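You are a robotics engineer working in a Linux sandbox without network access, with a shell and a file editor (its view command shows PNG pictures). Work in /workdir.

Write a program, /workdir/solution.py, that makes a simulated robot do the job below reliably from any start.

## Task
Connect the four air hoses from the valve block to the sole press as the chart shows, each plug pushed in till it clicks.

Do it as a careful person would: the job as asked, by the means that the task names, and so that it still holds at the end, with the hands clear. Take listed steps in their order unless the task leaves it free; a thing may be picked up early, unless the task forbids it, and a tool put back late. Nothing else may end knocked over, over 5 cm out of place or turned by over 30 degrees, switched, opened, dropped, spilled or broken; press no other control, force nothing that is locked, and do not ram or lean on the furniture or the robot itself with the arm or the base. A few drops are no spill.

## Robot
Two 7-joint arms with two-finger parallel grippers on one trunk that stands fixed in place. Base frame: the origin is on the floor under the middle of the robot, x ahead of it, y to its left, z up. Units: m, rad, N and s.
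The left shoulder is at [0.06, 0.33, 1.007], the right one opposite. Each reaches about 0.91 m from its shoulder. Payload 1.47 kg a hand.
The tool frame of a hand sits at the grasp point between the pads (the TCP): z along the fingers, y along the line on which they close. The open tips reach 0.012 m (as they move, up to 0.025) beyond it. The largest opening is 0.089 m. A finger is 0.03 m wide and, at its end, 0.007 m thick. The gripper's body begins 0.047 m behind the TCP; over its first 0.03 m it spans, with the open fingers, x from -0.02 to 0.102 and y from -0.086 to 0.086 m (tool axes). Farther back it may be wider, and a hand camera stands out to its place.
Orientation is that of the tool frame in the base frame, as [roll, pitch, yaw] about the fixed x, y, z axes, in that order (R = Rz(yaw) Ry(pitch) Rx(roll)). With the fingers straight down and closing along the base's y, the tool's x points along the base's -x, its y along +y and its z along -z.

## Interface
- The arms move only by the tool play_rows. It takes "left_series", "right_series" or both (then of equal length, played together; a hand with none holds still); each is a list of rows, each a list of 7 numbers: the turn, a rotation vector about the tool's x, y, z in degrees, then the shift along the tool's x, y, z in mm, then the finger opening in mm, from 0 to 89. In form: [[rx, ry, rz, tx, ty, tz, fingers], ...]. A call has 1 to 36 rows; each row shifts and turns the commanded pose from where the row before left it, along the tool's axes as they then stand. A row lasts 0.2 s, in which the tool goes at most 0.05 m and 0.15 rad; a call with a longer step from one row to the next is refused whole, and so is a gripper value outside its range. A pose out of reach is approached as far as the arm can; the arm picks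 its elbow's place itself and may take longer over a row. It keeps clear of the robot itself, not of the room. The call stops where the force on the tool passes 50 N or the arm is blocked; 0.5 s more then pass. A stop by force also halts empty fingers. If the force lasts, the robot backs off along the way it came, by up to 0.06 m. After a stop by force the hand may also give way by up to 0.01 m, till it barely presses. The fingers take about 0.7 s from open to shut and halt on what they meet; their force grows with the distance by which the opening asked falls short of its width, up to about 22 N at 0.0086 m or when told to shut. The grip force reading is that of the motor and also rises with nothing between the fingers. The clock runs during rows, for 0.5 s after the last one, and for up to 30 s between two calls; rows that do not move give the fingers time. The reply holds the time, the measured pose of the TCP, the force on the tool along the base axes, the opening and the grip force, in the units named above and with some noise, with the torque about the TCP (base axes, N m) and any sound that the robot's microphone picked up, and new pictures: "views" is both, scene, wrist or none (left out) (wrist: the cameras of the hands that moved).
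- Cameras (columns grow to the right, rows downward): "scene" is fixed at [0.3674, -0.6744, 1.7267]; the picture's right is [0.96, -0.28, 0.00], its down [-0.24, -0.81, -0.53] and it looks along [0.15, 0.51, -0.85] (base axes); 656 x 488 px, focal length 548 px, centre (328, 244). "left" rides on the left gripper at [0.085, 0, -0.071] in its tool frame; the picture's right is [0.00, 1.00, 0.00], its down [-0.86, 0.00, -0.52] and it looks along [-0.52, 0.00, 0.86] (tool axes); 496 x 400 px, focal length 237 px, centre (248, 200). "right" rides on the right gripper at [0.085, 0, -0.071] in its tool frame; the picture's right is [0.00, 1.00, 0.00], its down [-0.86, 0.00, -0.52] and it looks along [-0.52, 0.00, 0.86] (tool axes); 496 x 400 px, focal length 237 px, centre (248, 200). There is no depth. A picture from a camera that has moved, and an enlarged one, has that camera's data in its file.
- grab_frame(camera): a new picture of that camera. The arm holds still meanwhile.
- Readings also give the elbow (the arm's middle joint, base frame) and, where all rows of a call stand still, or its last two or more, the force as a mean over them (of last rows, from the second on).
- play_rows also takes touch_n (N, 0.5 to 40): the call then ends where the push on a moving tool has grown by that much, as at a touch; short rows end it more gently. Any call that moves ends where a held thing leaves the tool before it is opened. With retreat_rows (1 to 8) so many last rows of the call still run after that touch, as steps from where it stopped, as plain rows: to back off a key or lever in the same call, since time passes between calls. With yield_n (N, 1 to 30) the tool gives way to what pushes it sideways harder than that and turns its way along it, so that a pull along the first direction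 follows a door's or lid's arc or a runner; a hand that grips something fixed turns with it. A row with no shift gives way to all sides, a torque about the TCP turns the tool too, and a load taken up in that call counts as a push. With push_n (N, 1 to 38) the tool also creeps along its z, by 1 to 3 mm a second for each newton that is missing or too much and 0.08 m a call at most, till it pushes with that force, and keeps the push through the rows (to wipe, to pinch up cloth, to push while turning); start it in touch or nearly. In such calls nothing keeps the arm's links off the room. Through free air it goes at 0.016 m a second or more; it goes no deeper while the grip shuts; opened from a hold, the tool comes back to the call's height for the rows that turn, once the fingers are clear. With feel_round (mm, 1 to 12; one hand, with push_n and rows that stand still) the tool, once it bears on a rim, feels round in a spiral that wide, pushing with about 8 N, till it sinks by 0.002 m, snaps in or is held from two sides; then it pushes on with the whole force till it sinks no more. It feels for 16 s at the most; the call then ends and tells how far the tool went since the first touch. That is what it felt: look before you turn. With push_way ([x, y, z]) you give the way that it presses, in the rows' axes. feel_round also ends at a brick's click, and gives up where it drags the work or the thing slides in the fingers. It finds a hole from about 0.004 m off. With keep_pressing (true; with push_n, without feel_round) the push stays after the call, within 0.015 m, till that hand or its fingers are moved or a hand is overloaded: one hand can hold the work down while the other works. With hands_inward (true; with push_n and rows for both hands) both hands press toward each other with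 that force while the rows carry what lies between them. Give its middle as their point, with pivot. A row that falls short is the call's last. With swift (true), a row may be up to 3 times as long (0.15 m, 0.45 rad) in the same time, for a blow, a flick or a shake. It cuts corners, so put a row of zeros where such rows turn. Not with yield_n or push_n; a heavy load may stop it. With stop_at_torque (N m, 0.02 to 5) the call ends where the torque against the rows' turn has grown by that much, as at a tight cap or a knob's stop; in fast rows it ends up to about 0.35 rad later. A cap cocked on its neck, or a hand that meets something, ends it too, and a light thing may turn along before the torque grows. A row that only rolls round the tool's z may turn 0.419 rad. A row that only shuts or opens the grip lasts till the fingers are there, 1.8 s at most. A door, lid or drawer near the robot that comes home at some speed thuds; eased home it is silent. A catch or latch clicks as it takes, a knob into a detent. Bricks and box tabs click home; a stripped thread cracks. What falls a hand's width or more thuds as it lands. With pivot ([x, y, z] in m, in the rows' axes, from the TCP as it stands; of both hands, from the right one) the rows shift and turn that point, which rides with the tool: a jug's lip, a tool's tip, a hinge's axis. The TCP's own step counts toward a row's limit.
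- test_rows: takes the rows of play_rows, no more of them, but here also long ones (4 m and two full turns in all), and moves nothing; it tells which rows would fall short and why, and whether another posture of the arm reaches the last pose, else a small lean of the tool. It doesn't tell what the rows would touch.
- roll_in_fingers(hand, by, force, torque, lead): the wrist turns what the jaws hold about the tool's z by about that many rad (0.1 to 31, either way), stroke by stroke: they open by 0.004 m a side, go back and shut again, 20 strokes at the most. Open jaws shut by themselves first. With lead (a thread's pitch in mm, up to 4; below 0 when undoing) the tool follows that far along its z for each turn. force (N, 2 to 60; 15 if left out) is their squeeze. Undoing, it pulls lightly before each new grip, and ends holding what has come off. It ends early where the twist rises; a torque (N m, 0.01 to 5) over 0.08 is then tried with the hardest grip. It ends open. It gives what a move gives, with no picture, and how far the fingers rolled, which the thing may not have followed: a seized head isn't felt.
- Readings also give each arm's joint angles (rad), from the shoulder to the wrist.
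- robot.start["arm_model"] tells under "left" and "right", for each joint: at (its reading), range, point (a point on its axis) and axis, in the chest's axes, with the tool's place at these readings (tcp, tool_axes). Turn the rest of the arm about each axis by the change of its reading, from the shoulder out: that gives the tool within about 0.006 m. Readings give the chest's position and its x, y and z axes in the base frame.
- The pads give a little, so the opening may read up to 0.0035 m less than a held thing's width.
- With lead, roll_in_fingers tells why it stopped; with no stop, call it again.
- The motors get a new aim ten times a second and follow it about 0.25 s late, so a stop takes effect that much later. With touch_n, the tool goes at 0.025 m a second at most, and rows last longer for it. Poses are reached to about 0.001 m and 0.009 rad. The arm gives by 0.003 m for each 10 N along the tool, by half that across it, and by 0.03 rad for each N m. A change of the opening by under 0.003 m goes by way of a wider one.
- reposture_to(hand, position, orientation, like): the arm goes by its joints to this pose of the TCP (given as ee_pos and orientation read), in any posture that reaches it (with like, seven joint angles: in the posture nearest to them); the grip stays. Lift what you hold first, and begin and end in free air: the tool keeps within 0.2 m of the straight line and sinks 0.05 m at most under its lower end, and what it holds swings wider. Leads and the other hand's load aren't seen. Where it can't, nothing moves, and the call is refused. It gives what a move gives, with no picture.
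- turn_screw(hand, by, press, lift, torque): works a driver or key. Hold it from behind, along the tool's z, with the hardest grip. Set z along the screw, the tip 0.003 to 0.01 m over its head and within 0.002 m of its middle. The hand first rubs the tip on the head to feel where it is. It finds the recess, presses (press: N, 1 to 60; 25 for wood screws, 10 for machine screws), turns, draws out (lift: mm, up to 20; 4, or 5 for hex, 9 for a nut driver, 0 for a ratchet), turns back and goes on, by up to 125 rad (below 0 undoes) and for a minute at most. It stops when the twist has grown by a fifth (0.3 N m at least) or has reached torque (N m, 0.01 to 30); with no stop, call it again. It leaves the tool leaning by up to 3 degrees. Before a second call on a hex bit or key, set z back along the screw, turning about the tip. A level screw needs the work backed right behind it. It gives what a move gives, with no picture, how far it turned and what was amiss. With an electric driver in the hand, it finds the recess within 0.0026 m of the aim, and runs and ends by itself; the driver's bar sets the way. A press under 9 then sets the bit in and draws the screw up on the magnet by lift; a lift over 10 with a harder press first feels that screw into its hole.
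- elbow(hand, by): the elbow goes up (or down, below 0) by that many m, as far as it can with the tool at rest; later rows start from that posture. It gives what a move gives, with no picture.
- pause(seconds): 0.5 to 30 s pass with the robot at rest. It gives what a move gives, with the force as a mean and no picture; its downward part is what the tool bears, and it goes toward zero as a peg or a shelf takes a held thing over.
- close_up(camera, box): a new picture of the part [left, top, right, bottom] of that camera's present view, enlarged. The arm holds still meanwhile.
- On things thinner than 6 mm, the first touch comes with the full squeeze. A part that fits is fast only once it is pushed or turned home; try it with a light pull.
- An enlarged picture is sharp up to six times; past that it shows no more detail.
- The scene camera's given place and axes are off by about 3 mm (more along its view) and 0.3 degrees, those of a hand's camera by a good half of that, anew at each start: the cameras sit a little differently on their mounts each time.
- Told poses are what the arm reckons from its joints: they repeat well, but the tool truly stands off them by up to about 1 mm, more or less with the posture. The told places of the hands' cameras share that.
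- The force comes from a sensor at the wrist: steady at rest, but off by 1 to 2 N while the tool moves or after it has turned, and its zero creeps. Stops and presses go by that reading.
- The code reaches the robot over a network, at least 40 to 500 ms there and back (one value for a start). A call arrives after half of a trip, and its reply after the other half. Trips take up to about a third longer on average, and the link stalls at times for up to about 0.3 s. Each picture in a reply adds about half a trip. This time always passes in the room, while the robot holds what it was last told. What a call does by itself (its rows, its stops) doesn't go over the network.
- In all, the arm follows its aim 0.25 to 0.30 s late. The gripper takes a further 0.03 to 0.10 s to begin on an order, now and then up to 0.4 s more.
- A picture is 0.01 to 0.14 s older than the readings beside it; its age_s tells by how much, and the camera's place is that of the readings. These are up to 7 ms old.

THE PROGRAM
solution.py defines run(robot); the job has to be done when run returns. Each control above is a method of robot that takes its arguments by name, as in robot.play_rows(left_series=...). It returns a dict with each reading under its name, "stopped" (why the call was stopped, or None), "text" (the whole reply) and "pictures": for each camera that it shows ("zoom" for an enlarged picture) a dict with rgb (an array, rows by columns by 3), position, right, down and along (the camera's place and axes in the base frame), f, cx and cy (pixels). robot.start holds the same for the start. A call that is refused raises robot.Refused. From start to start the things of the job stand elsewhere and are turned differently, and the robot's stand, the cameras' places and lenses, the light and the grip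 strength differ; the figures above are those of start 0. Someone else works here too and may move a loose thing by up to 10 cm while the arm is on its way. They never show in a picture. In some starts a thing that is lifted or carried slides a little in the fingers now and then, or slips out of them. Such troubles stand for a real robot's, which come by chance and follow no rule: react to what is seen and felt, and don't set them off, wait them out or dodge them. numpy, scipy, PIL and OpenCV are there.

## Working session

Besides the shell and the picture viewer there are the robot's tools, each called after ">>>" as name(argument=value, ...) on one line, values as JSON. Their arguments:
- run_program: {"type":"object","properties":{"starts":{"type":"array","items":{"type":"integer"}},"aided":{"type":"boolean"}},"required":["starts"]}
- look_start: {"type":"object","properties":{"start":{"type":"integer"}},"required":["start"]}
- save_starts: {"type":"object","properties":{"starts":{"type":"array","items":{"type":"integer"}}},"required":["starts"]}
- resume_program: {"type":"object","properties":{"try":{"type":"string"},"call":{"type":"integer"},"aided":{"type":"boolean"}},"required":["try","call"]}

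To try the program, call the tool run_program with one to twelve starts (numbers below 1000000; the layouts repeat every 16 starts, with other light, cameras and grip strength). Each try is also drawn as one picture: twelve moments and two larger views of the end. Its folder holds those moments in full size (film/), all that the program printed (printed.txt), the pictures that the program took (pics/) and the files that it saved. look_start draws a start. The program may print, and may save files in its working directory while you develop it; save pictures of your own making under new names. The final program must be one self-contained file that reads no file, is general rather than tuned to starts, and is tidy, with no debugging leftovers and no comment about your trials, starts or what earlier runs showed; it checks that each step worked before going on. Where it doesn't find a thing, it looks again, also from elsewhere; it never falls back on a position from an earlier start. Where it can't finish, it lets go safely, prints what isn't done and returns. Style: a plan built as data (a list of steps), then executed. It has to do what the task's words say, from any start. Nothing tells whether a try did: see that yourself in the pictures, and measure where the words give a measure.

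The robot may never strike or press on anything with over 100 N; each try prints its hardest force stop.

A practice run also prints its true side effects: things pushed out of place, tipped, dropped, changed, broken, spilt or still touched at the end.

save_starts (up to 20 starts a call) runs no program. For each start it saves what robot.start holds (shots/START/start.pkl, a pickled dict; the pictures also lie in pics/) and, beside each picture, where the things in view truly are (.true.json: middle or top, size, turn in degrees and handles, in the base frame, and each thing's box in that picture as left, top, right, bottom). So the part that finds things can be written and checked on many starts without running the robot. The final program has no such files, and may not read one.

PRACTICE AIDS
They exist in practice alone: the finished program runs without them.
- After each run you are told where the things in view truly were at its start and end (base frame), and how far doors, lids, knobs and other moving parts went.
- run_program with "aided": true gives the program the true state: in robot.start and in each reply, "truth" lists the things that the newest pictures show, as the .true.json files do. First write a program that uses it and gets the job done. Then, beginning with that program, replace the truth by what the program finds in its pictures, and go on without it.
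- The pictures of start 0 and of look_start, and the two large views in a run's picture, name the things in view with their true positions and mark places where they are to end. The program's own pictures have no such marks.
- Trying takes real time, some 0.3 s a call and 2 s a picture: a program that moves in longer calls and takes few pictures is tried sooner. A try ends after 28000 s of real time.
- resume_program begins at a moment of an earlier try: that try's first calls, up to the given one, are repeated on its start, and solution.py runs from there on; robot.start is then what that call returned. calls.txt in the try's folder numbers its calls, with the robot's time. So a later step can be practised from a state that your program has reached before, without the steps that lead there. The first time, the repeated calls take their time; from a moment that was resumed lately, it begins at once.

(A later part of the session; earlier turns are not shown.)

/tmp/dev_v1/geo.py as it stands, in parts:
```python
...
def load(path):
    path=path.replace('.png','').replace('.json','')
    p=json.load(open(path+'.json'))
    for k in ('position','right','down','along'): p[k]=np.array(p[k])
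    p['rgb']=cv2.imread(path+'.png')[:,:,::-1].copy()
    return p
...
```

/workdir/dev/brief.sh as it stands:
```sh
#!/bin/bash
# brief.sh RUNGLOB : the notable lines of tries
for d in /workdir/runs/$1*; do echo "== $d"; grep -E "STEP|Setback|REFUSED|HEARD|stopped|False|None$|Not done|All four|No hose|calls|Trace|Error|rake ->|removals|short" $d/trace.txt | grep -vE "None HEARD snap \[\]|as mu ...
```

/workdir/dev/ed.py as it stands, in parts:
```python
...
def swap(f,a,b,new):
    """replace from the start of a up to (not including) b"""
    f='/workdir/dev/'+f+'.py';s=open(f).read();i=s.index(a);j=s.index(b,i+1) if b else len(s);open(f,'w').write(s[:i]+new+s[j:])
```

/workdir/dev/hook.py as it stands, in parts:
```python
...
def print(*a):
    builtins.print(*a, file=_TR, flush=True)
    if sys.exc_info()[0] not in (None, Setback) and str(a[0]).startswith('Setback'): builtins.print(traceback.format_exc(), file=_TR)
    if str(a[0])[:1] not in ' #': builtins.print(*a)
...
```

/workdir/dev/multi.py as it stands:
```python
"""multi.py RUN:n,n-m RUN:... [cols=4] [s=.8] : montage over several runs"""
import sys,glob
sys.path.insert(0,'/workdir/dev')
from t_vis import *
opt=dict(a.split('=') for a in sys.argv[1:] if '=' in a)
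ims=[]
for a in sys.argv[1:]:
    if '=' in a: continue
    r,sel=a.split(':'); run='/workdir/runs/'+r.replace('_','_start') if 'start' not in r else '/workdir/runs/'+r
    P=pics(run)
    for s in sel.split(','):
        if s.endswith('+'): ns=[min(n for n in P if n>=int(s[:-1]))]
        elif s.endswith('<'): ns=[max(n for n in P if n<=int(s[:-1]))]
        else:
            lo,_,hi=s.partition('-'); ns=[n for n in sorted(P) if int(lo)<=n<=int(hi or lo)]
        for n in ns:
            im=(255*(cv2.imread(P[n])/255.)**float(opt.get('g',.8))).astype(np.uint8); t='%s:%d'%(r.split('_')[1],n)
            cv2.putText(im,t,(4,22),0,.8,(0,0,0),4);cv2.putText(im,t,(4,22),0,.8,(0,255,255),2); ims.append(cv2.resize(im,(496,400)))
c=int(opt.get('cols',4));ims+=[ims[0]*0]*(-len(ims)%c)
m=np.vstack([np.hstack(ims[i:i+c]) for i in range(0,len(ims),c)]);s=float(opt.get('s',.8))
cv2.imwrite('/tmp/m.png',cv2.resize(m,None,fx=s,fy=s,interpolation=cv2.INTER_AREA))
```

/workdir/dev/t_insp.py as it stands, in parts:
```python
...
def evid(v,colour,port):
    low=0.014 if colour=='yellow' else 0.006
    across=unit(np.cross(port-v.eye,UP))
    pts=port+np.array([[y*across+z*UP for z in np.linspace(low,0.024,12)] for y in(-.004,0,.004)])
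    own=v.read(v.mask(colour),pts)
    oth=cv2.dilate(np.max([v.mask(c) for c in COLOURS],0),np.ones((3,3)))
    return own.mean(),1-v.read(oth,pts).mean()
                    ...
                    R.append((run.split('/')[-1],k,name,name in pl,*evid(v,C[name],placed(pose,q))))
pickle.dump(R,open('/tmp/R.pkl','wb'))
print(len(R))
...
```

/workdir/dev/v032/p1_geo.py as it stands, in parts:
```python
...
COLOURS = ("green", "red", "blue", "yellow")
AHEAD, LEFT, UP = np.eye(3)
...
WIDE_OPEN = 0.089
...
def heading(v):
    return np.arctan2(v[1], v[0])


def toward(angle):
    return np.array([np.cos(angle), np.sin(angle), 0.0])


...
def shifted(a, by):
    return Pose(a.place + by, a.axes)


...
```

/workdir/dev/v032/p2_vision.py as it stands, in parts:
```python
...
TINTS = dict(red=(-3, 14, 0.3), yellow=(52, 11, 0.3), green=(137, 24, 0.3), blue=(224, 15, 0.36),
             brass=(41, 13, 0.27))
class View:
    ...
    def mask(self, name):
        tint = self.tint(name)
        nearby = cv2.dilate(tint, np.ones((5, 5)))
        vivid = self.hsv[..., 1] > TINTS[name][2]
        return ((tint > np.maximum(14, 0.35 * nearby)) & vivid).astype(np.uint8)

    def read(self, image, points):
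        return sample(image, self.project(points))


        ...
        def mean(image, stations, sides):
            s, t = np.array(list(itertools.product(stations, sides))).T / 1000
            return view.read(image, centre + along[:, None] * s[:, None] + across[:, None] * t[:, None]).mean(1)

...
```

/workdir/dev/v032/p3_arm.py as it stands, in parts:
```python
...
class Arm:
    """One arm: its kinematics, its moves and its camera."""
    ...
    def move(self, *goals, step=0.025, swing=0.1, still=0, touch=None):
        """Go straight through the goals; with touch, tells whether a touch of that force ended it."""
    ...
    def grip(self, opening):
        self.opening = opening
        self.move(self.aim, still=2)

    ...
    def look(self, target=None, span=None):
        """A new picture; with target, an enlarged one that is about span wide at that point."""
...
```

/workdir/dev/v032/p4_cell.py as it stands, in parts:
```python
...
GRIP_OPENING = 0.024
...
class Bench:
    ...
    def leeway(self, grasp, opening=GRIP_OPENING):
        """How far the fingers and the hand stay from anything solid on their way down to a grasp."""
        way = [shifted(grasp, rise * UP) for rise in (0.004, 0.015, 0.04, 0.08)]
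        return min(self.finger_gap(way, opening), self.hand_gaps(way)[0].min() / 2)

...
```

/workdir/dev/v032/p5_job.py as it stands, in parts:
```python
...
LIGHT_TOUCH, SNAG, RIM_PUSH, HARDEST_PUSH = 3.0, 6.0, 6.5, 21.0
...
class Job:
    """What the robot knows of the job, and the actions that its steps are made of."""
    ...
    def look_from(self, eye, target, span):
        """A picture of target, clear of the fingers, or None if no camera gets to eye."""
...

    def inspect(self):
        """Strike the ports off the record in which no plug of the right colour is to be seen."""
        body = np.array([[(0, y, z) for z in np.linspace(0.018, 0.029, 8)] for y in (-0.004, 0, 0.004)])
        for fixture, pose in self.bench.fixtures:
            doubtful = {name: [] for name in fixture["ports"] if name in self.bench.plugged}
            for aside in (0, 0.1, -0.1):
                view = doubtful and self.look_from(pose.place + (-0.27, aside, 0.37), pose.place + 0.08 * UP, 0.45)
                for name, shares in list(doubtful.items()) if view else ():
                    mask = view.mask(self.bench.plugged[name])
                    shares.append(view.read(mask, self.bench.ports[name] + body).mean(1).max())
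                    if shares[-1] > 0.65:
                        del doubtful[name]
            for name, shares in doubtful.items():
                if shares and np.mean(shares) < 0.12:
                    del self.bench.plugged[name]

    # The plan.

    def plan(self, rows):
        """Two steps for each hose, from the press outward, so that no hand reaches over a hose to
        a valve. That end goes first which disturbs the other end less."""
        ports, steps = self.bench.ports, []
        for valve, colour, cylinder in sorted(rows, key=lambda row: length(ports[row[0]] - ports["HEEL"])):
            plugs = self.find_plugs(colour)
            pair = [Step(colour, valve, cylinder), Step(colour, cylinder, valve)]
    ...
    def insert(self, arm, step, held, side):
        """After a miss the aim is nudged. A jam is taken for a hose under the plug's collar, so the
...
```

View /tmp/m.png

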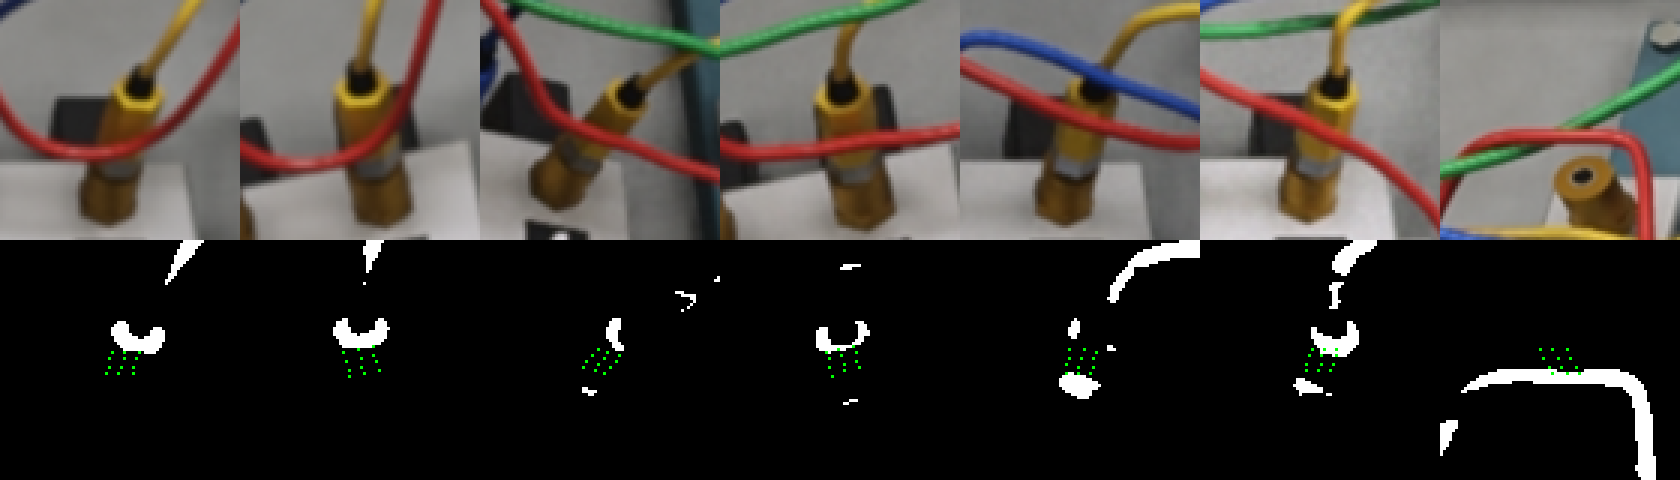

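```bash
cd /workdir; python - <<'E'
s=open('dev/t_insp.py').read()
s=s.replace("for c in COLOURS],0)","for c in TINTS],0)").replace("low=0.014 if colour=='yellow' else 0.006","low=0.013").replace("0.024,12","0.025,12")
open('dev/t_insp.py','w').write(s)
E
python dev/t_insp.py 017 02 03
```

```text
540
017_start13 465 INNER False 0.00 1.00
017_start13 523 INNER False 0.00 1.00
017_start14 503 4 True 0.57 0.00
017_start26 534 HEEL False 0.00 0.42
017_start26 670 4 True 0.15 0.00
017_start26 672 4 True 0.11 0.00
017_start26 674 4 True 0.42 0.00
017_start26 677 HEEL False 0.00 1.00
017_start26 741 4 True 0.17 0.00
017_start26 743 4 True 0.09 0.00
017_start26 745 4 True 0.50 0.00
017_start26 748 HEEL False 0.00 1.00
023_start26 166 HEEL False 1.00 0.00
023_start26 168 HEEL False 1.00 0.00
024_start26 124 1 False 0.00 0.97
024_start26 124 4 True 0.35 0.00
024_start26 126 1 False 0.00 1.00
024_start26 126 4 True 0.28 0.00
024_start26 128 1 False 0.00 1.00
024_start26 131 INNER False 0.00 1.00
024_start26 131 HEEL False 1.00 0.00
026_start28 332 4 True 0.02 0.00
026_start28 335 4 True 0.04 0.00
026_start42 573 OUTER True 0.13 0.58
026_start42 575 OUTER True 0.02 0.71
026_start42 577 OUTER True 0.00 0.95
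026_start42 575 OUTER True 0.02 0.71
026_start42 577 OUTER True 0.00 0.95
026_start42 583 OUTER True 0.14 0.57
026_start42 585 OUTER True 0.05 0.74
026_start42 587 OUTER True 0.00 0.96
029_start42 45 INNER False 1.00 0.00
030_start42 6 OUTER False 0.23 0.56
030_start42 8 OUTER False 0.05 0.71
030_start42 10 OUTER False 0.00 0.94
030_start42 195 OUTER False 0.27 0.55
031_start42 6 OUTER False 0.23 0.55
031_start42 8 OUTER False 0.11 0.73
031_start42 10 OUTER False 0.00 0.92
031_start42 104 OUTER False 1.00 0.00
032_start34 433 INNER False 0.00 1.00
032_start34 433 OUTER False 0.00 0.76
032_start34 435 INNER False 0.00 1.00
032_start34 435 OUTER False 0.00 0.88
032_start34 437 INNER False 0.00 1.00
032_start34 437 OUTER False 0.00 0.92
032_start39 426 3 True 0.24 0.00
032_start39 426 4 True 0.51 0.00
032_start45 384 4 True 0.00 0.00
032_start45 386 4 True 0.11 0.00
032_start46 407 4 True 0.10 0.00
032_start46 409 4 True 0.48 0.00
032_start46 411 4 True 0.19 0.00
032_start47 380 OUTER True 0.50 0.00
032_start47 382 OUTER True 0.41 0.00
032_start47 384 OUTER True 0.50 0.00
032_start58 479 3 True 0.11 0.00
032_start58 484 HEEL False 0.24 0.00
032_start58 486 HEEL False 0.33 0.00
032_start58 488 HEEL False 0.27 0.00
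032_start58 779 2 False 0.00 0.97
032_start58 781 2 False 0.00 0.96
032_start58 783 2 False 0.00 1.00
032_start58 786 HEEL False 0.26 0.42
032_start58 881 HEEL False 0.00 1.00
032_start58 944 HEEL False 0.00 0.21
```

```bash
cd /workdir; python - <<'E'
import pickle,sys
R=pickle.load(open('/tmp/R.pkl','rb'))
print(sorted([round(float(r[5]),2) for r in R if r[4]>=.6])[-10:])
sys.path.insert(0,'dev')
from ed import *
swap('p5_job','    def inspect(self):','    # The plan.','''    def inspect(self):
        """Strike those ports off the record over which the background shows in place of a plug."""
        body = np.array([[(0, y, z) for z in np.linspace(0.013, 0.025, 12)] for y in (-0.004, 0, 0.004)])
        for fixture, pose in self.bench.fixtures:
            doubtful = {name: [] for name in fixture["ports"] if name in self.bench.plugged}
            for eye in ((-0.27, 0, 0.37), (-0.31, 0.1, 0.35), (-0.25, -0.1, 0.39)):
                view = doubtful and self.look_from(pose.place + eye, pose.place + 0.08 * UP, 0.45)
                for name, bare in list(doubtful.items()) if view else ():
                    coloured = cv2.dilate(np.max([view.mask(tint) for tint in TINTS], axis=0), np.ones((3, 3)))
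                    bare.append(1 - view.read(coloured, self.bench.ports[name] + body).mean())
                    if view.read(view.mask(self.bench.plugged[name]), self.bench.ports[name] + body).mean() > 0.8:
                        del doubtful[name]
            for name, bare in doubtful.items():
                if bare and np.mean(bare) > 0.2:
                    del self.bench.plugged[name]

''')
E
cat dev/ed.py; sed -n '/def inspect/,/def plan/p' dev/p5_job.py; bash dev/brief.sh 032_start34 200 60
```

```text
[0.04, 0.04, 0.05, 0.05, 0.05, 0.06, 0.06, 0.06, 0.11, 0.14]
def sub(f,a,b,n=1):
    f='/workdir/dev/'+f+'.py';s=open(f).read(); assert s.count(a)>=1,(f,a); open(f,'w').write(s.replace(a,b,n))
def swap(f,a,b,new):
    """replace from the start of a up to (not including) b"""
    f='/workdir/dev/'+f+'.py';s=open(f).read();i=s.index(a);j=s.index(b,i+1) if b else len(s);open(f,'w').write(s[:i]+new+s[j:])
    def inspect(self):
        """Strike those ports off the record over which the background shows in place of a plug."""
        body = np.array([[(0, y, z) for z in np.linspace(0.013, 0.025, 12)] for y in (-0.004, 0, 0.004)])
        for fixture, pose in self.bench.fixtures:
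            doubtful = {name: [] for name in fixture["ports"] if name in self.bench.plugged}
            for eye in ((-0.27, 0, 0.37), (-0.31, 0.1, 0.35), (-0.25, -0.1, 0.39)):
                view = doubtful and self.look_from(pose.place + eye, pose.place + 0.08 * UP, 0.45)
                for name, bare in list(doubtful.items()) if view else ():
                    coloured = cv2.dilate(np.max([view.mask(tint) for tint in TINTS], axis=0), np.ones((3, 3)))
                    bare.append(1 - view.read(coloured, self.bench.ports[name] + body).mean())
                    if view.read(view.mask(self.bench.plugged[name]), self.bench.ports[name] + body).mean() > 0.8:
                        del doubtful[name]
            for name, bare in doubtful.items():
                if bare and np.mean(bare) > 0.2:
                    del self.bench.plugged[name]

    # The plan.

    def plan(self, rows):
== /workdir/runs/032_start34
  #4 t=8 mount_offset -> None
  #6 t=10 mount_offset -> None
#33 ('yellow','OUTER', #69 ('yellow','4', #70 ('yellow','4', 
  #77 t=129 removals -> [R(right c-1.1 l-88 s0), R(right c-1.1 l88 s0), R(left c-1.1 l-88 s0), R(left c-1.1 l88 s0)]
  #91 t=165 lay_down -> None
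#95 ('yellow','4', #134 ('blue','TOE', #171 ('blue','3', #172 ('blue','3', 
  #179 t=344 removals -> [R(left c-1.1 l-88 s0), R(left c-1.1 l88 s0), R(right c-1.0 l88 s0), R(right c-1.0 l-88 s0)]
  #191 t=376 lay_down -> None
#195 ('blue','3', #233 ('red','2', #269 ('red','HEEL', 
  #297 t=606 push -> False
  #312 t=626 push -> False
#335 ('green','1', #337 ('green','1', #380 ('green','INNER', #381 ('green','INNER', 
  #385 t=771 removals -> [R(right c0.7 l70 s0), R(left c0.7 l70 s0), R(right c1.0 l70 s0), R(left c1.0 l70 s0)]
Setback: the right fingers shut on nothing.
#401 ('green','INNER', 
  #405 t=818 removals -> [R(left c0.7 l70 s0), R(right c0.8 l70 s0), R(left c1.0 l70 s0), R(left c1.1 l-70 s0)]
  #418 t=849 lay_down -> None
   #427 play_rows stopped in row 8 (left hand): the force on the tool changed by as much as was asked; the commanded pose now lies on the row's line, as far along as the tool got HEARD pop []
Setback: the left hand is caught.
   #427 REFUSED reposture_to it found no way there; nothing moved
#438 ('yellow','OUTER', 
  #447 t=933 removals -> [R(left c-0.8 l-88 s0), R(right c-0.8 l-88 s0), R(left c-0.7 l88 s0), R(left c-0.5 l-88 s0)]
  #460 t=970 lay_down -> None
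#464 ('yellow','OUTER', #500 ('green','INNER', 
   #540 REFUSED reposture_to it found no way there; nothing moved
All four hoses are connected.
calls 546 clock 1183.2 real 1244
```

```bash
cd /workdir; awk '/^#380/,/^#464/' runs/032_start34/trace.txt | cut -c1-190 | grep -v supports| head -70; sed -n 405,432p runs/032_start34/calls.txt | cut -c1-200; python dev/multi.py 032_34:380-438 cols=5 s=.7
```

```text
#380 t=763 STEP ('green', 'INNER', '1')
  #381 t=763 find_plugs green -> [P([ 0.4869 -0.0266  0.7486] z=[-0.242 -0.97   0.   ] room 1.000)]
  #381 t=763 best_routes -> []
  #381 t=763 plug_in -> False
#381 t=763 STEP ('green', 'INNER', '1')
  #384 t=767 measure_plug green -> P([ 0.485  -0.0311  0.7533] z=[-0.265 -0.922 -0.281] room 1.000)
  #385 t=771 find_plugs green -> [P([ 0.485  -0.0311  0.7533] z=[-0.265 -0.922 -0.281] room 1.000)]
  #385 t=771 best_routes -> []
  #385 t=771 plug_in -> False
  #385 t=771 rests -> [P([ 0.4102 -0.0615  0.748 ] z=[-0.108 -0.994 -0.   ]), P([ 0.4202 -0.0616  0.748 ] z=[-0.1   -0.995 -0.   ]), P([ 0.3802 -0.0615  0.748 ] z=[-0.13  -0.992 -0.   ])]
  #385 t=771 removals -> [R(right c0.7 l70 s0), R(left c0.7 l70 s0), R(right c1.0 l70 s0), R(left c1.0 l70 s0)]
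  #388 t=778 measure_plug green -> P([ 0.4846 -0.0293  0.7539] z=[-0.265 -0.921 -0.286] room 1.000)
  #390 t=780 measure_plug green -> P([ 0.4845 -0.0301  0.7525] z=[-0.301 -0.923 -0.238] room 1.000)
   #393 play_rows stopped in row 9 (right hand): the force on the tool changed by as much as was asked; the commanded pose now lies on the row's line, as far along as the tool got  []
   #394 play_rows stopped in row 4 (right hand): the force on the tool changed by as much as was asked; the commanded pose now lies on the row's line, as far along as the tool got  []
   #395 play_rows stopped in row 3 (right hand): the force on the tool changed by as much as was asked; the commanded pose now lies on the row's line, as far along as the tool got  []
   #397 grip right 0 [ 0.4846 -0.0303  0.7845] w 0.0 22.2 q [ 0.63  0.48  0.01  1.94 -0.09  0.81  2.58]
Setback: the right fingers shut on nothing.
   #398 grip right 0.024 [ 0.4846 -0.0301  0.784 ] w 0.0239 0.1 q [ 0.63  0.48  0.01  1.94 -0.09  0.81  2.58]
#401 t=810 STEP ('green', 'INNER', '1')
  #404 t=814 measure_plug green -> P([ 0.4792 -0.03    0.7513] z=[-0.379 -0.899 -0.22 ] room 1.000)
  #405 t=818 find_plugs green -> [P([ 0.4792 -0.03    0.7513] z=[-0.379 -0.899 -0.22 ] room 1.000)]
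  #405 t=818 rests -> [P([ 0.4102 -0.0615  0.748 ] z=[-0.108 -0.994 -0.   ]), P([ 0.4202 -0.0616  0.748 ] z=[-0.1   -0.995 -0.   ]), P([ 0.3802 -0.0615  0.748 ] z=[-0.13  -0.992 -0.   ])]
  #405 t=818 removals -> [R(left c0.7 l70 s0), R(right c0.8 l70 s0), R(left c1.0 l70 s0), R(left c1.1 l-70 s0)]
  #408 t=825 measure_plug green -> P([ 0.4803 -0.0292  0.754 ] z=[-0.365 -0.9   -0.238] room 1.000)
  #410 t=827 measure_plug green -> P([ 0.4803 -0.0294  0.7545] z=[-0.381 -0.891 -0.245] room 1.000)
   #414 play_rows stopped in row 15 (left hand): the force on the tool changed by as much as was asked; the commanded pose now lies on the row's line, as far along as the tool got  []
   #416 grip left 0 [ 0.4896 -0.0069  0.784 ] w 0.0036 27.6 q [ 0.56  0.49  0.08  1.96  0.1   0.66 -1.42]
   #418 play_rows stopped in row 17 (left hand): the force on the tool changed by as much as was asked; the commanded pose now lies on the row's line, as far along as the tool got  []
  #418 t=849 lay_down -> None
  #418 t=849 lay_aside -> True
   #419 grip left 0.024 [ 0.4167 -0.0289  0.7993] w 0.0247 0.5 q [ 0.5   0.3   0.23  2.26  0.54  0.43 -1.43]
   #420 play_rows stopped in row 6 (left hand): the force on the tool changed by as much as was asked; the commanded pose now lies on the row's line, as far along as the tool got  []
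   #421 play_rows stopped in row 7 (left hand): the force on the tool changed by as much as was asked; the commanded pose now lies on the row's line, as far along as the tool got  []
   #422 play_rows stopped in row 9 (left hand): the force on the tool changed by as much as was asked; the commanded pose now lies on the row's line, as far along as the tool got  []
   #423 play_rows stopped in row 6 (left hand): the force on the tool changed by as much as was asked; the commanded pose now lies on the row's line, as far along as the tool got  []
   #424 play_rows stopped in row 9 (left hand): the force on the tool changed by as much as was asked; the commanded pose now lies on the row's line, as far along as the tool got  []
   #425 play_rows stopped in row 7 (left hand): the force on the tool changed by as much as was asked; the commanded pose now lies on the row's line, as far along as the tool got  []
   #426 play_rows stopped in row 4 (left hand): the force on the tool changed by as much as was asked; the commanded pose now lies on the row's line, as far along as the tool got  []
   #427 play_rows stopped in row 8 (left hand): the force on the tool changed by as much as was asked; the commanded pose now lies on the row's line, as far along as the tool got HEARD pop [
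Setback: the left hand is caught.
   #427 REFUSED reposture_to it found no way there; nothing moved
  #437 t=921 inspect -> None
#438 t=925 STEP ('yellow', 'OUTER', '4')
  #443 t=929 measure_plug yellow -> P([ 0.4638 -0.0706  0.749 ] z=[-0.915 -0.403  0.007] room 1.000)
  #444 t=933 find_plugs yellow -> [P([ 0.4638 -0.0706  0.749 ] z=[-0.915 -0.403  0.007] room 1.000)]
  #444 t=933 best_routes -> []
  #444 t=933 plug_in -> False
  #447 t=933 rests -> [P([0.3704 0.0585 0.748 ] z=[-0.391 -0.92  -0.   ]), P([0.3704 0.0385 0.748 ] z=[-0.346 -0.938 -0.   ]), P([0.3904 0.0585 0.748 ] z=[-0.354 -0.935 -0.   ])]
  #447 t=933 removals -> [R(left c-0.8 l-88 s0), R(right c-0.8 l-88 s0), R(left c-0.7 l88 s0), R(left c-0.5 l-88 s0)]
  #450 t=940 measure_plug yellow -> P([ 0.4651 -0.0699  0.7509] z=[-0.914 -0.406  0.015] room 1.000)
  #452 t=943 measure_plug yellow -> P([ 0.465  -0.0697  0.7494] z=[-0.914 -0.406  0.002] room 1.000)
   #456 play_rows stopped in row 15 (left hand): the force on the tool changed by as much as was asked; the commanded pose now lies on the row's line, as far along as the tool got  []
   #458 grip left 0 [ 0.465  -0.0702  0.7671] w 0.0161 27.5 q [ 0.79  0.59 -0.    1.83 -0.04  0.71  1.24]
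   #460 play_rows stopped in row 25 (left hand): the force on the tool changed by as much as was asked; the commanded pose now lies on the row's line, as far along as the tool got  []
  #460 t=970 lay_down -> None
  #460 t=970 lay_aside -> True
   #461 grip left 0.024 [0.3698 0.0585 0.767 ] w 0.0237 0.5 q [ 0.82  0.21 -0.09  2.46 -0.02  0.48  1.92]
#464 t=989 STEP ('yellow', 'OUTER', '4')
405 817.5 s reposture_to
406 821.7 s reposture_to
407 824.7 s play_rows
408 825.0 s close_up
409 827.2 s play_rows
410 827.4 s close_up
411 828.8 s play_rows
412 830.0 s play_rows
413 831.2 s play_rows
414 835.1 s play_rows
415 836.1 s play_rows
416 837.7 s play_rows
417 844.8 s play_rows
418 849.0 s play_rows
419 850.6 s play_rows
420 855.5 s play_rows
421 861.7 s play_rows
422 869.7 s play_rows
423 875.5 s play_rows
424 883.1 s play_rows
425 890.0 s play_rows
426 893.4 s play_rows
427 900.5 s play_rows
428 905.5 s reposture_to
429 905.8 s close_up
430 908.0 s play_rows
431 913.0 s reposture_to
432 916.8 s reposture_to
```

View /tmp/m.png

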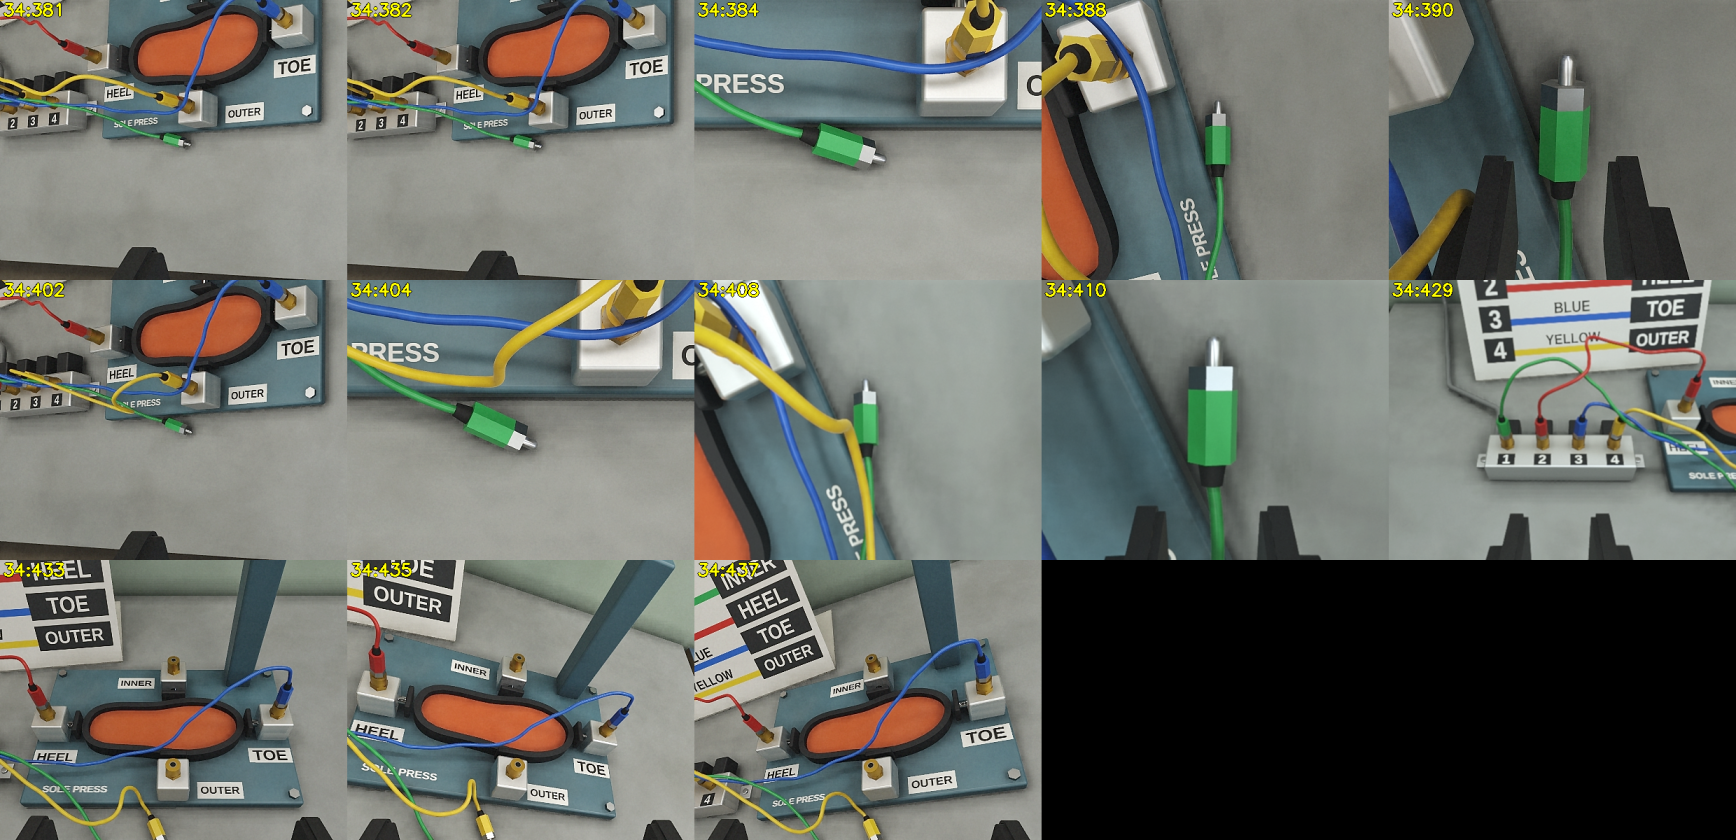

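```bash
cd /workdir; cat dev/build.sh; cat dev/mkres.py; cat > dev/e9.py <<'E'


def run(robot):
    L, R = Arm(robot, 'left'), Arm(robot, 'right')
E
cat > solution.py <<'E'
import numpy as np
def run(robot):
    print(robot.start['text'][:900])
    p=np.array(robot.start['left_ee_pos'])
    s=robot.grab_frame(camera='scene')['pictures']['scene']
    l=(p+[0,0,.03]-s['position'])@np.array([s['right'],s['down'],s['along']]).T
    u,v=s['cx']+s['f']*l[0]/l[2],s['cy']+s['f']*l[1]/l[2]
    robot.close_up(camera='scene',box=[u-80,v-60,u+80,v+60])
    robot.grab_frame(camera='left')
    s=robot.grab_frame(camera='right')['pictures']['right']
    l=(p+[0,0,.03]-s['position'])@np.array([s['right'],s['down'],s['along']]).T
    u,v=max(75,s['cx']+s['f']*l[0]/l[2]),s['cy']+s['f']*l[1]/l[2]
    robot.close_up(camera='right',box=[u-75,v-60,u+75,v+60])
E
```

```text
#!/bin/bash
cd /workdir
cat dev/p1_geo.py > solution.py; echo >> solution.py; cat dev/p2_vision.py >> solution.py; echo >> solution.py; cat dev/p3_arm.py dev/p4_cell.py dev/p5_job.py >> solution.py
for x in "$@"; do cat dev/$x.py >> solution.py; done
python -c "import ast;ast.parse(open('solution.py').read())"; wc -l solution.py
"""mkres.py RUN CALL [port,port..] [tries] : write dev/res.py that goes on from that STEP of that try"""
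import sys,pickle,glob,numpy as np
run,call=sys.argv[1],int(sys.argv[2])
log=pickle.load(open(f'/workdir/runs/{run}/log.pkl','rb'));S=[e for e in log if e[0]=='state'];s=[e for e in S if e[1]==call][-1]
n=int(run.split('start')[1]);st=pickle.load(open(f'/workdir/shots/{n}/start.pkl','rb'))
steps=list(dict.fromkeys(e[5] for e in S))
if len(sys.argv)>3: steps=[x for p in sys.argv[3].split(',') for x in steps if x[1]==p]
D=dict(model=st['arm_model'],cams={h:{k:float(st['pictures'][h][k]) for k in('f','cx','cy')} for h in('left','right')},fix=[[np.asarray(x).tolist() for x in p] for p in s[2]],plugged=s[3],cal=[[np.asarray(x).tolist() for x in c] for c in s[4]],steps=steps)
open('/workdir/dev/res.py','w').write('''
_D = %r
TRIES = (%s,)
def _run(robot):
    robot.start = dict(robot.start, arm_model=_D['model'], pictures={h: dict(_D['cams'][h], rgb=np.full((400, 496, 3), 128)) for h in HANDS})
    if 'left_ee_pos' not in robot.start: robot.start = dict(robot.pause(seconds=0.5), arm_model=robot.start['arm_model'], pictures=robot.start['pictures'])
    job = Job(robot); job.bench = Bench(*(Pose(*map(np.array, p)) for p in _D['fix'])); job.bench.plugged = dict(_D['plugged'])
    for a, c in zip(job.arms, _D['cal']): a.gains, a.offset = map(np.array, c)
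    print('left', job.execute([Step(*s) for s in _D['steps']]))
'''%(D,sys.argv[4] if len(sys.argv)>4 else 6))
```

>>> resume_program(try="032_start34", call=421)

```text
start 34: the program ran to its end; ended at 864 s after 5 calls; force stops 0; side effects: press yellow hose is still touched; picture: runs/033_start34/film.png
truly, at the start (base frame, m): green air hose middle [0.374, 0.172, 0.744]; green hose plug middle [0.416, 0.435, 0.747], turned -149.0 degrees; green hose plug middle [0.33, -0.09, 0.747], turned 24.0 degrees; red air hose middle [0.466, 0.222, 0.743]; red hose plug middle [0.464, 0.42, 0.747], turned -142.0 degrees; red hose plug middle [0.469, 0.025, 0.747], turned -120.0 degrees; blue air hose middle [0.379, -0.053, 0.743]; blue hose plug middle [0.407, 0.241, 0.748], turned -105.0 degrees; blue hose plug middle [0.371, -0.351, 0.747], turned -170.0 degrees; yellow air hose middle [0.414, -0.218, 0.743]; yellow hose plug middle [0.403, -0.011, 0.747], turned -134.0 degrees; yellow hose plug middle [0.424, -0.426, 0.747], turned -147.0 degrees
truly, at the end (base frame, m): green air hose middle [0.527, 0.162, 0.834]; green hose plug middle [0.554, 0.34, 0.81], turned -163.0 degrees; green hose plug middle [0.406, -0.035, 0.747], turned -53.0 degrees; red air hose middle [0.613, 0.197, 0.871]; red hose plug middle [0.553, 0.29, 0.811], turned -39.0 degrees; red hose plug middle [0.611, 0.083, 0.827], turned -160.0 degrees; blue air hose middle [0.542, -0.008, 0.835]; blue hose plug middle [0.554, 0.239, 0.811], turned -50.0 degrees; blue hose plug middle [0.613, -0.232, 0.827], turned -135.0 degrees; yellow air hose middle [0.485, 0.037, 0.879]; yellow hose plug middle [0.552, 0.187, 0.811], turned -24.0 degrees; yellow hose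 plug middle [0.516, -0.088, 0.828], turned -97.0 degrees
clock: 861.7
left_ee_pos: [0.4188, -0.0268, 0.8906]
left_orientation: [3.131, -0.349, -1.671]
left_ft_force: [3.2, 0.3, -2.8]
left_torque: [0.01, 0.08, 0.02]
left_grip_width: 0.0252
left_grip_force: 1.2
left_joint angles: [0.476, 0.11, 0.222, 2.211, 0.436, 0.677, -1.299]
left_elbow: [0.1282, 0.2819, 1.2932]
right_ee_pos: [0.354, -0.4315, 1.1398]
right_orientation: [-2.7, -0.592, -0.257]
right_ft_force: [-0.1, 0.1, -0.5]
right_torque: [0.02, -0.08, -0.02]
right_grip_width: 0.0889
right_grip_force: 0.0
right_joint angles: [-0.888, -0.874, 0.035, 2.438, 0.731, 1.405, -0.805]
right_elbow: [-0.0591, -0.1809, 1.235]
left joints allow a turn about the tool's z of: [1.745, -4.363]
chest position: [0.0001, 0.0001, 1.0071]
chest axes: [[1.0, 0.0, -0.0002], [0.0, 1.0, 0.0], [0.0002, 0.0, 1.0]]
stopped in row 7 (left hand): the force on the tool changed by as much as was asked; the commanded pose no
```

>>> save_starts(starts=[34,58,46,47])

```text
shots/34: start.pkl, pics/000_scene.true.json, pics/000_right.true.json, pics/000_left.true.json
shots/58: start.pkl, pics/000_scene.true.json, pics/000_right.true.json, pics/000_left.true.json
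shots/46: start.pkl, pics/000_scene.true.json, pics/000_right.true.json, pics/000_left.true.json
shots/47: start.pkl, pics/000_scene.true.json, pics/000_right.true.json, pics/000_left.true.json
```

```bash
cd /workdir; ls runs/033_start34/pics | grep png; python - <<'E'
import glob,cv2,numpy as np
fs=sorted(glob.glob('runs/033_start34/pics/*.png'))[-3:]
cv2.imwrite('/tmp/m.png',np.hstack([cv2.resize((255*(cv2.imread(f)/255.)**.7).astype(np.uint8),(600,470)) for f in fs]))
E
```

```text
472_scene.png
473_zoom.png
474_left.png
475_right.png
476_zoom.png
```

View /tmp/m.png

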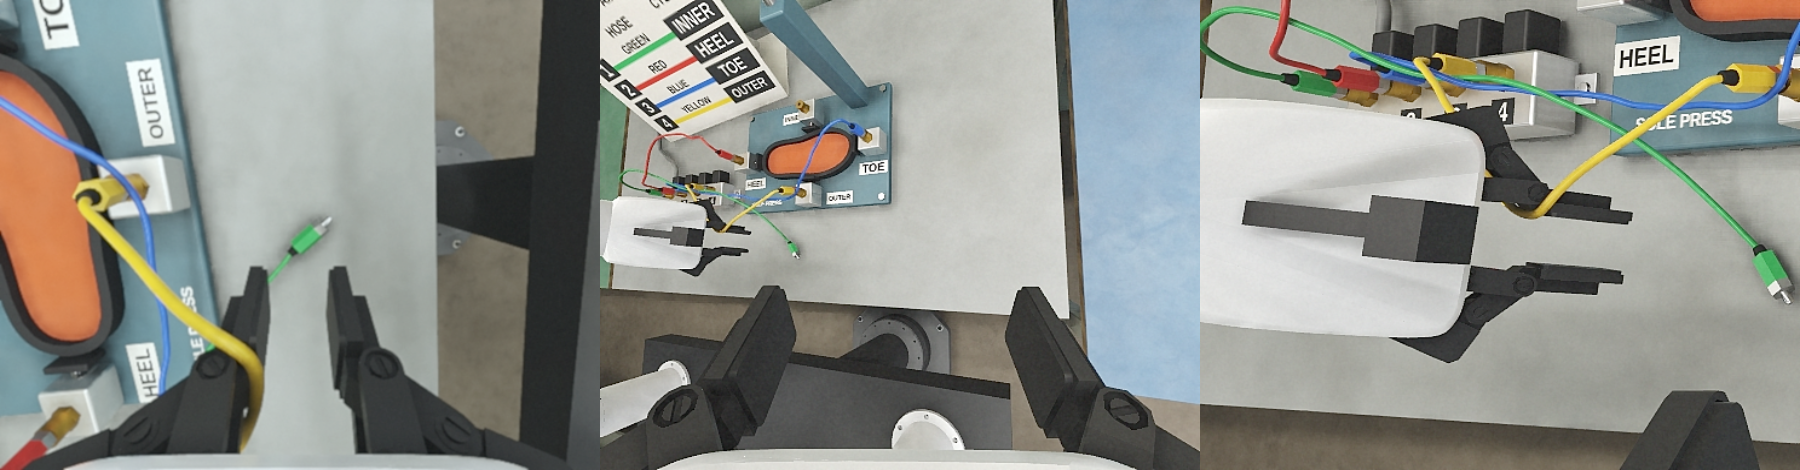

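```bash
cd /workdir; grep -l "hand is caught" runs/*/trace.txt; python - <<'E'
import glob,re
# guarded stops right after a release
for f in sorted(glob.glob('runs/0[123]*/trace.txt')):
    L=open(f).read().split('\n')
    for i,l in enumerate(L):
        if re.search(r'grip \w+ 0.024',l):
            n=0
            while 'stopped in row' in L[i+1+n]: n+=1
            if n: print(f.split('/')[1],l[:60],n,L[i-1][:50])
E
```

```text
runs/032_start34/trace.txt
runs/032_start58/trace.txt
025_start19    #387 grip left 0.024 [ 0.7785 -0.0444  0.835 ] w 0.0236 0 1   #386 t=734 plug_in -> True
025_start23    #419 grip left 0.024 [ 0.7274 -0.1446  0.8354] w 0.0236 0 1   #418 t=737 plug_in -> True
026_start28    #248 grip left 0.024 [0.6401 0.0717 0.8344] w 0.0237 0.0  2   #247 t=435 plug_in -> True
026_start28    #286 grip right 0.024 [ 0.7296 -0.0962  0.8355] w 0.0237  1   #285 t=522 plug_in -> True
032_start34    #419 grip left 0.024 [ 0.4167 -0.0289  0.7993] w 0.0247 0 8   #418 t=849 lay_aside -> True
032_start35    #378 grip left 0.024 [ 0.7807 -0.0435  0.8364] w 0.0245 0 2   #377 t=671 plug_in -> True
032_start39    #307 grip left 0.024 [0.6448 0.0154 0.8332] w 0.0237 0.0  1   #306 t=676 plug_in -> True
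032_start47    #371 grip right 0.024 [ 0.7286 -0.1983  0.8349] w 0.0236  1   #370 t=698 plug_in -> True
032_start58    #770 grip right 0.024 [ 0.5613 -0.0131  0.8286] w 0.0245  4   #769 t=1608 draw_out -> True
032_start58    #872 grip left 0.024 [0.6561 0.0016 0.846 ] w 0.0236 0.2  1   #871 t=1856 lay_aside -> True
032_start58    #900 grip left 0.024 [0.6421 0.0206 0.8647] w 0.0245 0.1  1   #899 t=1927 lay_aside -> True
032_start74    #336 grip right 0.024 [ 0.7059 -0.0918  0.8364] w 0.024 0 1   #335 t=582 plug_in -> True
```

```bash
cd /workdir; python dev/mkres.py 032_start34 401 INNER; cat > dev/e9.py <<'E'

def _exp(job):
    arm = job.arms[0]; arm.opening = GRIP_OPENING
    def rep(t): print('#', t, arm.pose.place, arm.force, arm.heard); arm.look()
    arm.move(arm.aim, still=2); rep('start')
    pull = arm.force
    way = toward(heading(pull))
    for d in (0.04, 0.08, 0.12): print('#', d, job.bench.leeway(shifted(arm.aim, d * way), WIDE_OPEN))
    print('#', arm.move(shifted(arm.aim, 0.04 * way), touch=SNAG)); rep('4')
    arm.grip(WIDE_OPEN); rep('open')
    print('#', arm.move(shifted(arm.aim, 0.04 * way), touch=SNAG)); rep('8')
    print('#', arm.move(shifted(arm.aim, 0.04 * way), touch=SNAG)); rep('12')
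    print('#', arm.move(shifted(arm.aim, 0.06 * UP), touch=SNAG)); rep('up')
    print('#', arm.move(shifted(arm.aim, 0.08 * UP), touch=SNAG)); rep('up')
Job.execute = lambda job, steps: _exp(job)
E
bash dev/build.sh hook res e9
```

```text
1719 solution.py
```

>>> resume_program(try="032_start34", call=421)

```text
start 34: the program ran to its end; ended at 883 s after 14 calls; force stops 0; side effects: none; picture: runs/035_start34/film.png
truly, at the start (base frame, m): green air hose middle [0.374, 0.172, 0.744]; green hose plug middle [0.416, 0.435, 0.747], turned -149.0 degrees; green hose plug middle [0.33, -0.09, 0.747], turned 24.0 degrees; red air hose middle [0.466, 0.222, 0.743]; red hose plug middle [0.464, 0.42, 0.747], turned -142.0 degrees; red hose plug middle [0.469, 0.025, 0.747], turned -120.0 degrees; blue air hose middle [0.379, -0.053, 0.743]; blue hose plug middle [0.407, 0.241, 0.748], turned -105.0 degrees; blue hose plug middle [0.371, -0.351, 0.747], turned -170.0 degrees; yellow air hose middle [0.414, -0.218, 0.743]; yellow hose plug middle [0.403, -0.011, 0.747], turned -134.0 degrees; yellow hose plug middle [0.424, -0.426, 0.747], turned -147.0 degrees
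truly, at the end (base frame, m): green air hose middle [0.528, 0.162, 0.834]; green hose plug middle [0.554, 0.34, 0.81], turned -163.0 degrees; green hose plug middle [0.406, -0.035, 0.747], turned -53.0 degrees; red air hose middle [0.613, 0.197, 0.871]; red hose plug middle [0.553, 0.29, 0.811], turned -39.0 degrees; red hose plug middle [0.611, 0.083, 0.827], turned -160.0 degrees; blue air hose middle [0.543, -0.008, 0.835]; blue hose plug middle [0.554, 0.239, 0.811], turned -50.0 degrees; blue hose plug middle [0.613, -0.232, 0.827], turned -135.0 degrees; yellow air hose middle [0.498, 0.038, 0.845]; yellow hose plug middle [0.554, 0.189, 0.811], turned -25.0 degrees; yellow hose plug middle [0.52, -0.09, 0.828], turned -95.0 degrees; hose chart middle [0.847, 0.223, 0.873], turned -83.0 degrees
left None
calls 14 clock 882.1 real 17
```

```bash
cd /workdir; cut -c1-170 runs/034_start34/trace.txt; python - <<'E'
import glob,cv2,numpy as np
fs=sorted(glob.glob('runs/034_start34/pics/*.png'))[-8:]
ims=[cv2.resize((255*(cv2.imread(f)/255.)**.7).astype(np.uint8),(420,340)) for f in fs];ims+=[ims[0]*0]*(8-len(ims))
cv2.imwrite('/tmp/m.png',np.vstack([np.hstack(ims[:4]),np.hstack(ims[4:])]))
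E
```

```text
cut: runs/034_start34/trace.txt: No such file or directory
Traceback (most recent call last):
  File "<stdin>", line 3, in <module>
IndexError: list index out of range
```

View /tmp/m.png

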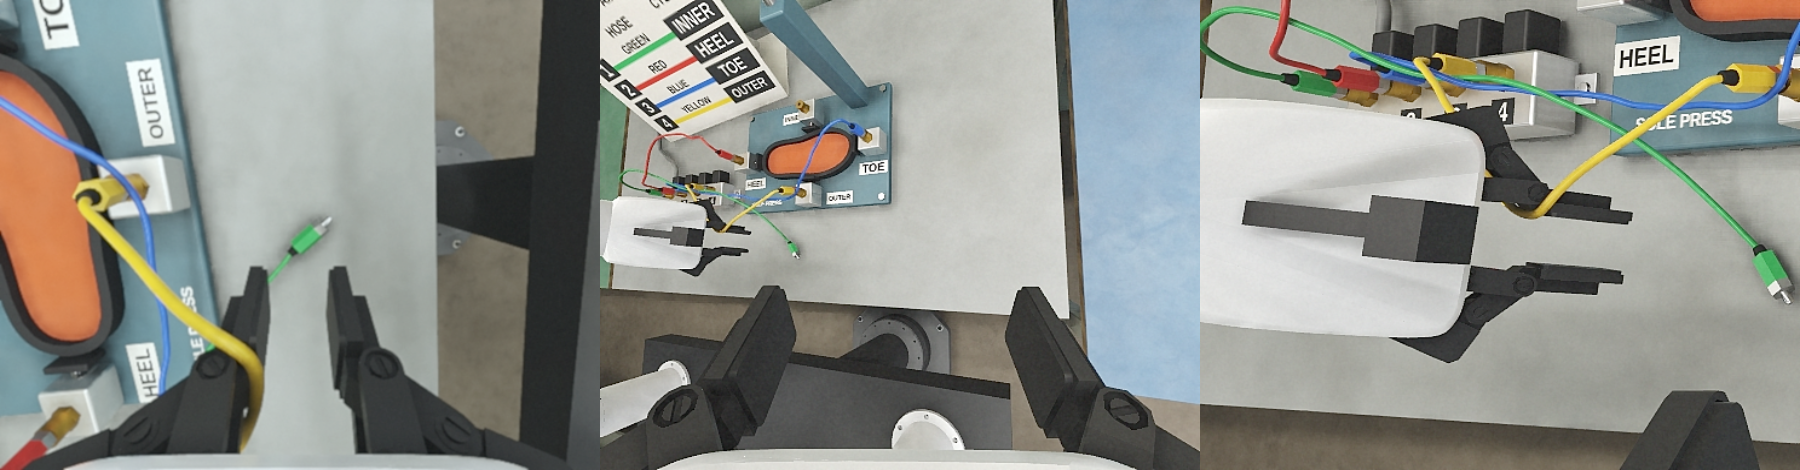

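```bash
cd /workdir; cut -c1-170 runs/035_start34/trace.txt; python - <<'E'
import glob,cv2,numpy as np
fs=sorted(glob.glob('runs/035_start34/pics/*.png'))[-8:]
ims=[cv2.resize((255*(cv2.imread(f)/255.)**.7).astype(np.uint8),(372,300)) for f in fs];ims+=[ims[0]*0]*(8-len(ims))
cv2.imwrite('/tmp/m.png',np.vstack([np.hstack(ims[:4]),np.hstack(ims[4:])]))
E
```

```text
# start [ 0.4187 -0.0268  0.8907] [ 3.66  0.32 -2.96] 
# 0.04 0.04115476173677318
# 0.08 0.03952554894780405
# 0.12 0.04291228505293257
# False
# 4 [ 0.4571 -0.024   0.8912] [-0.4 -0.2 -0.4] 
# open [ 0.457  -0.0242  0.8913] [-0.14 -0.12  0.11] 
# False
# 8 [ 0.4972 -0.021   0.8918] [ 0.   0.  -0.4] 
# False
# 12 [ 0.5371 -0.0176  0.8926] [-0.3 -0.3  0.3] 
# False
# up [ 0.5358 -0.0176  0.953 ] [-0.1  0.  -0.2] 
# False
# up [ 0.5353 -0.0172  1.0326] [ 0.1  0.1 -0.2] 
left None
calls 14 clock 882.1 real 17
```

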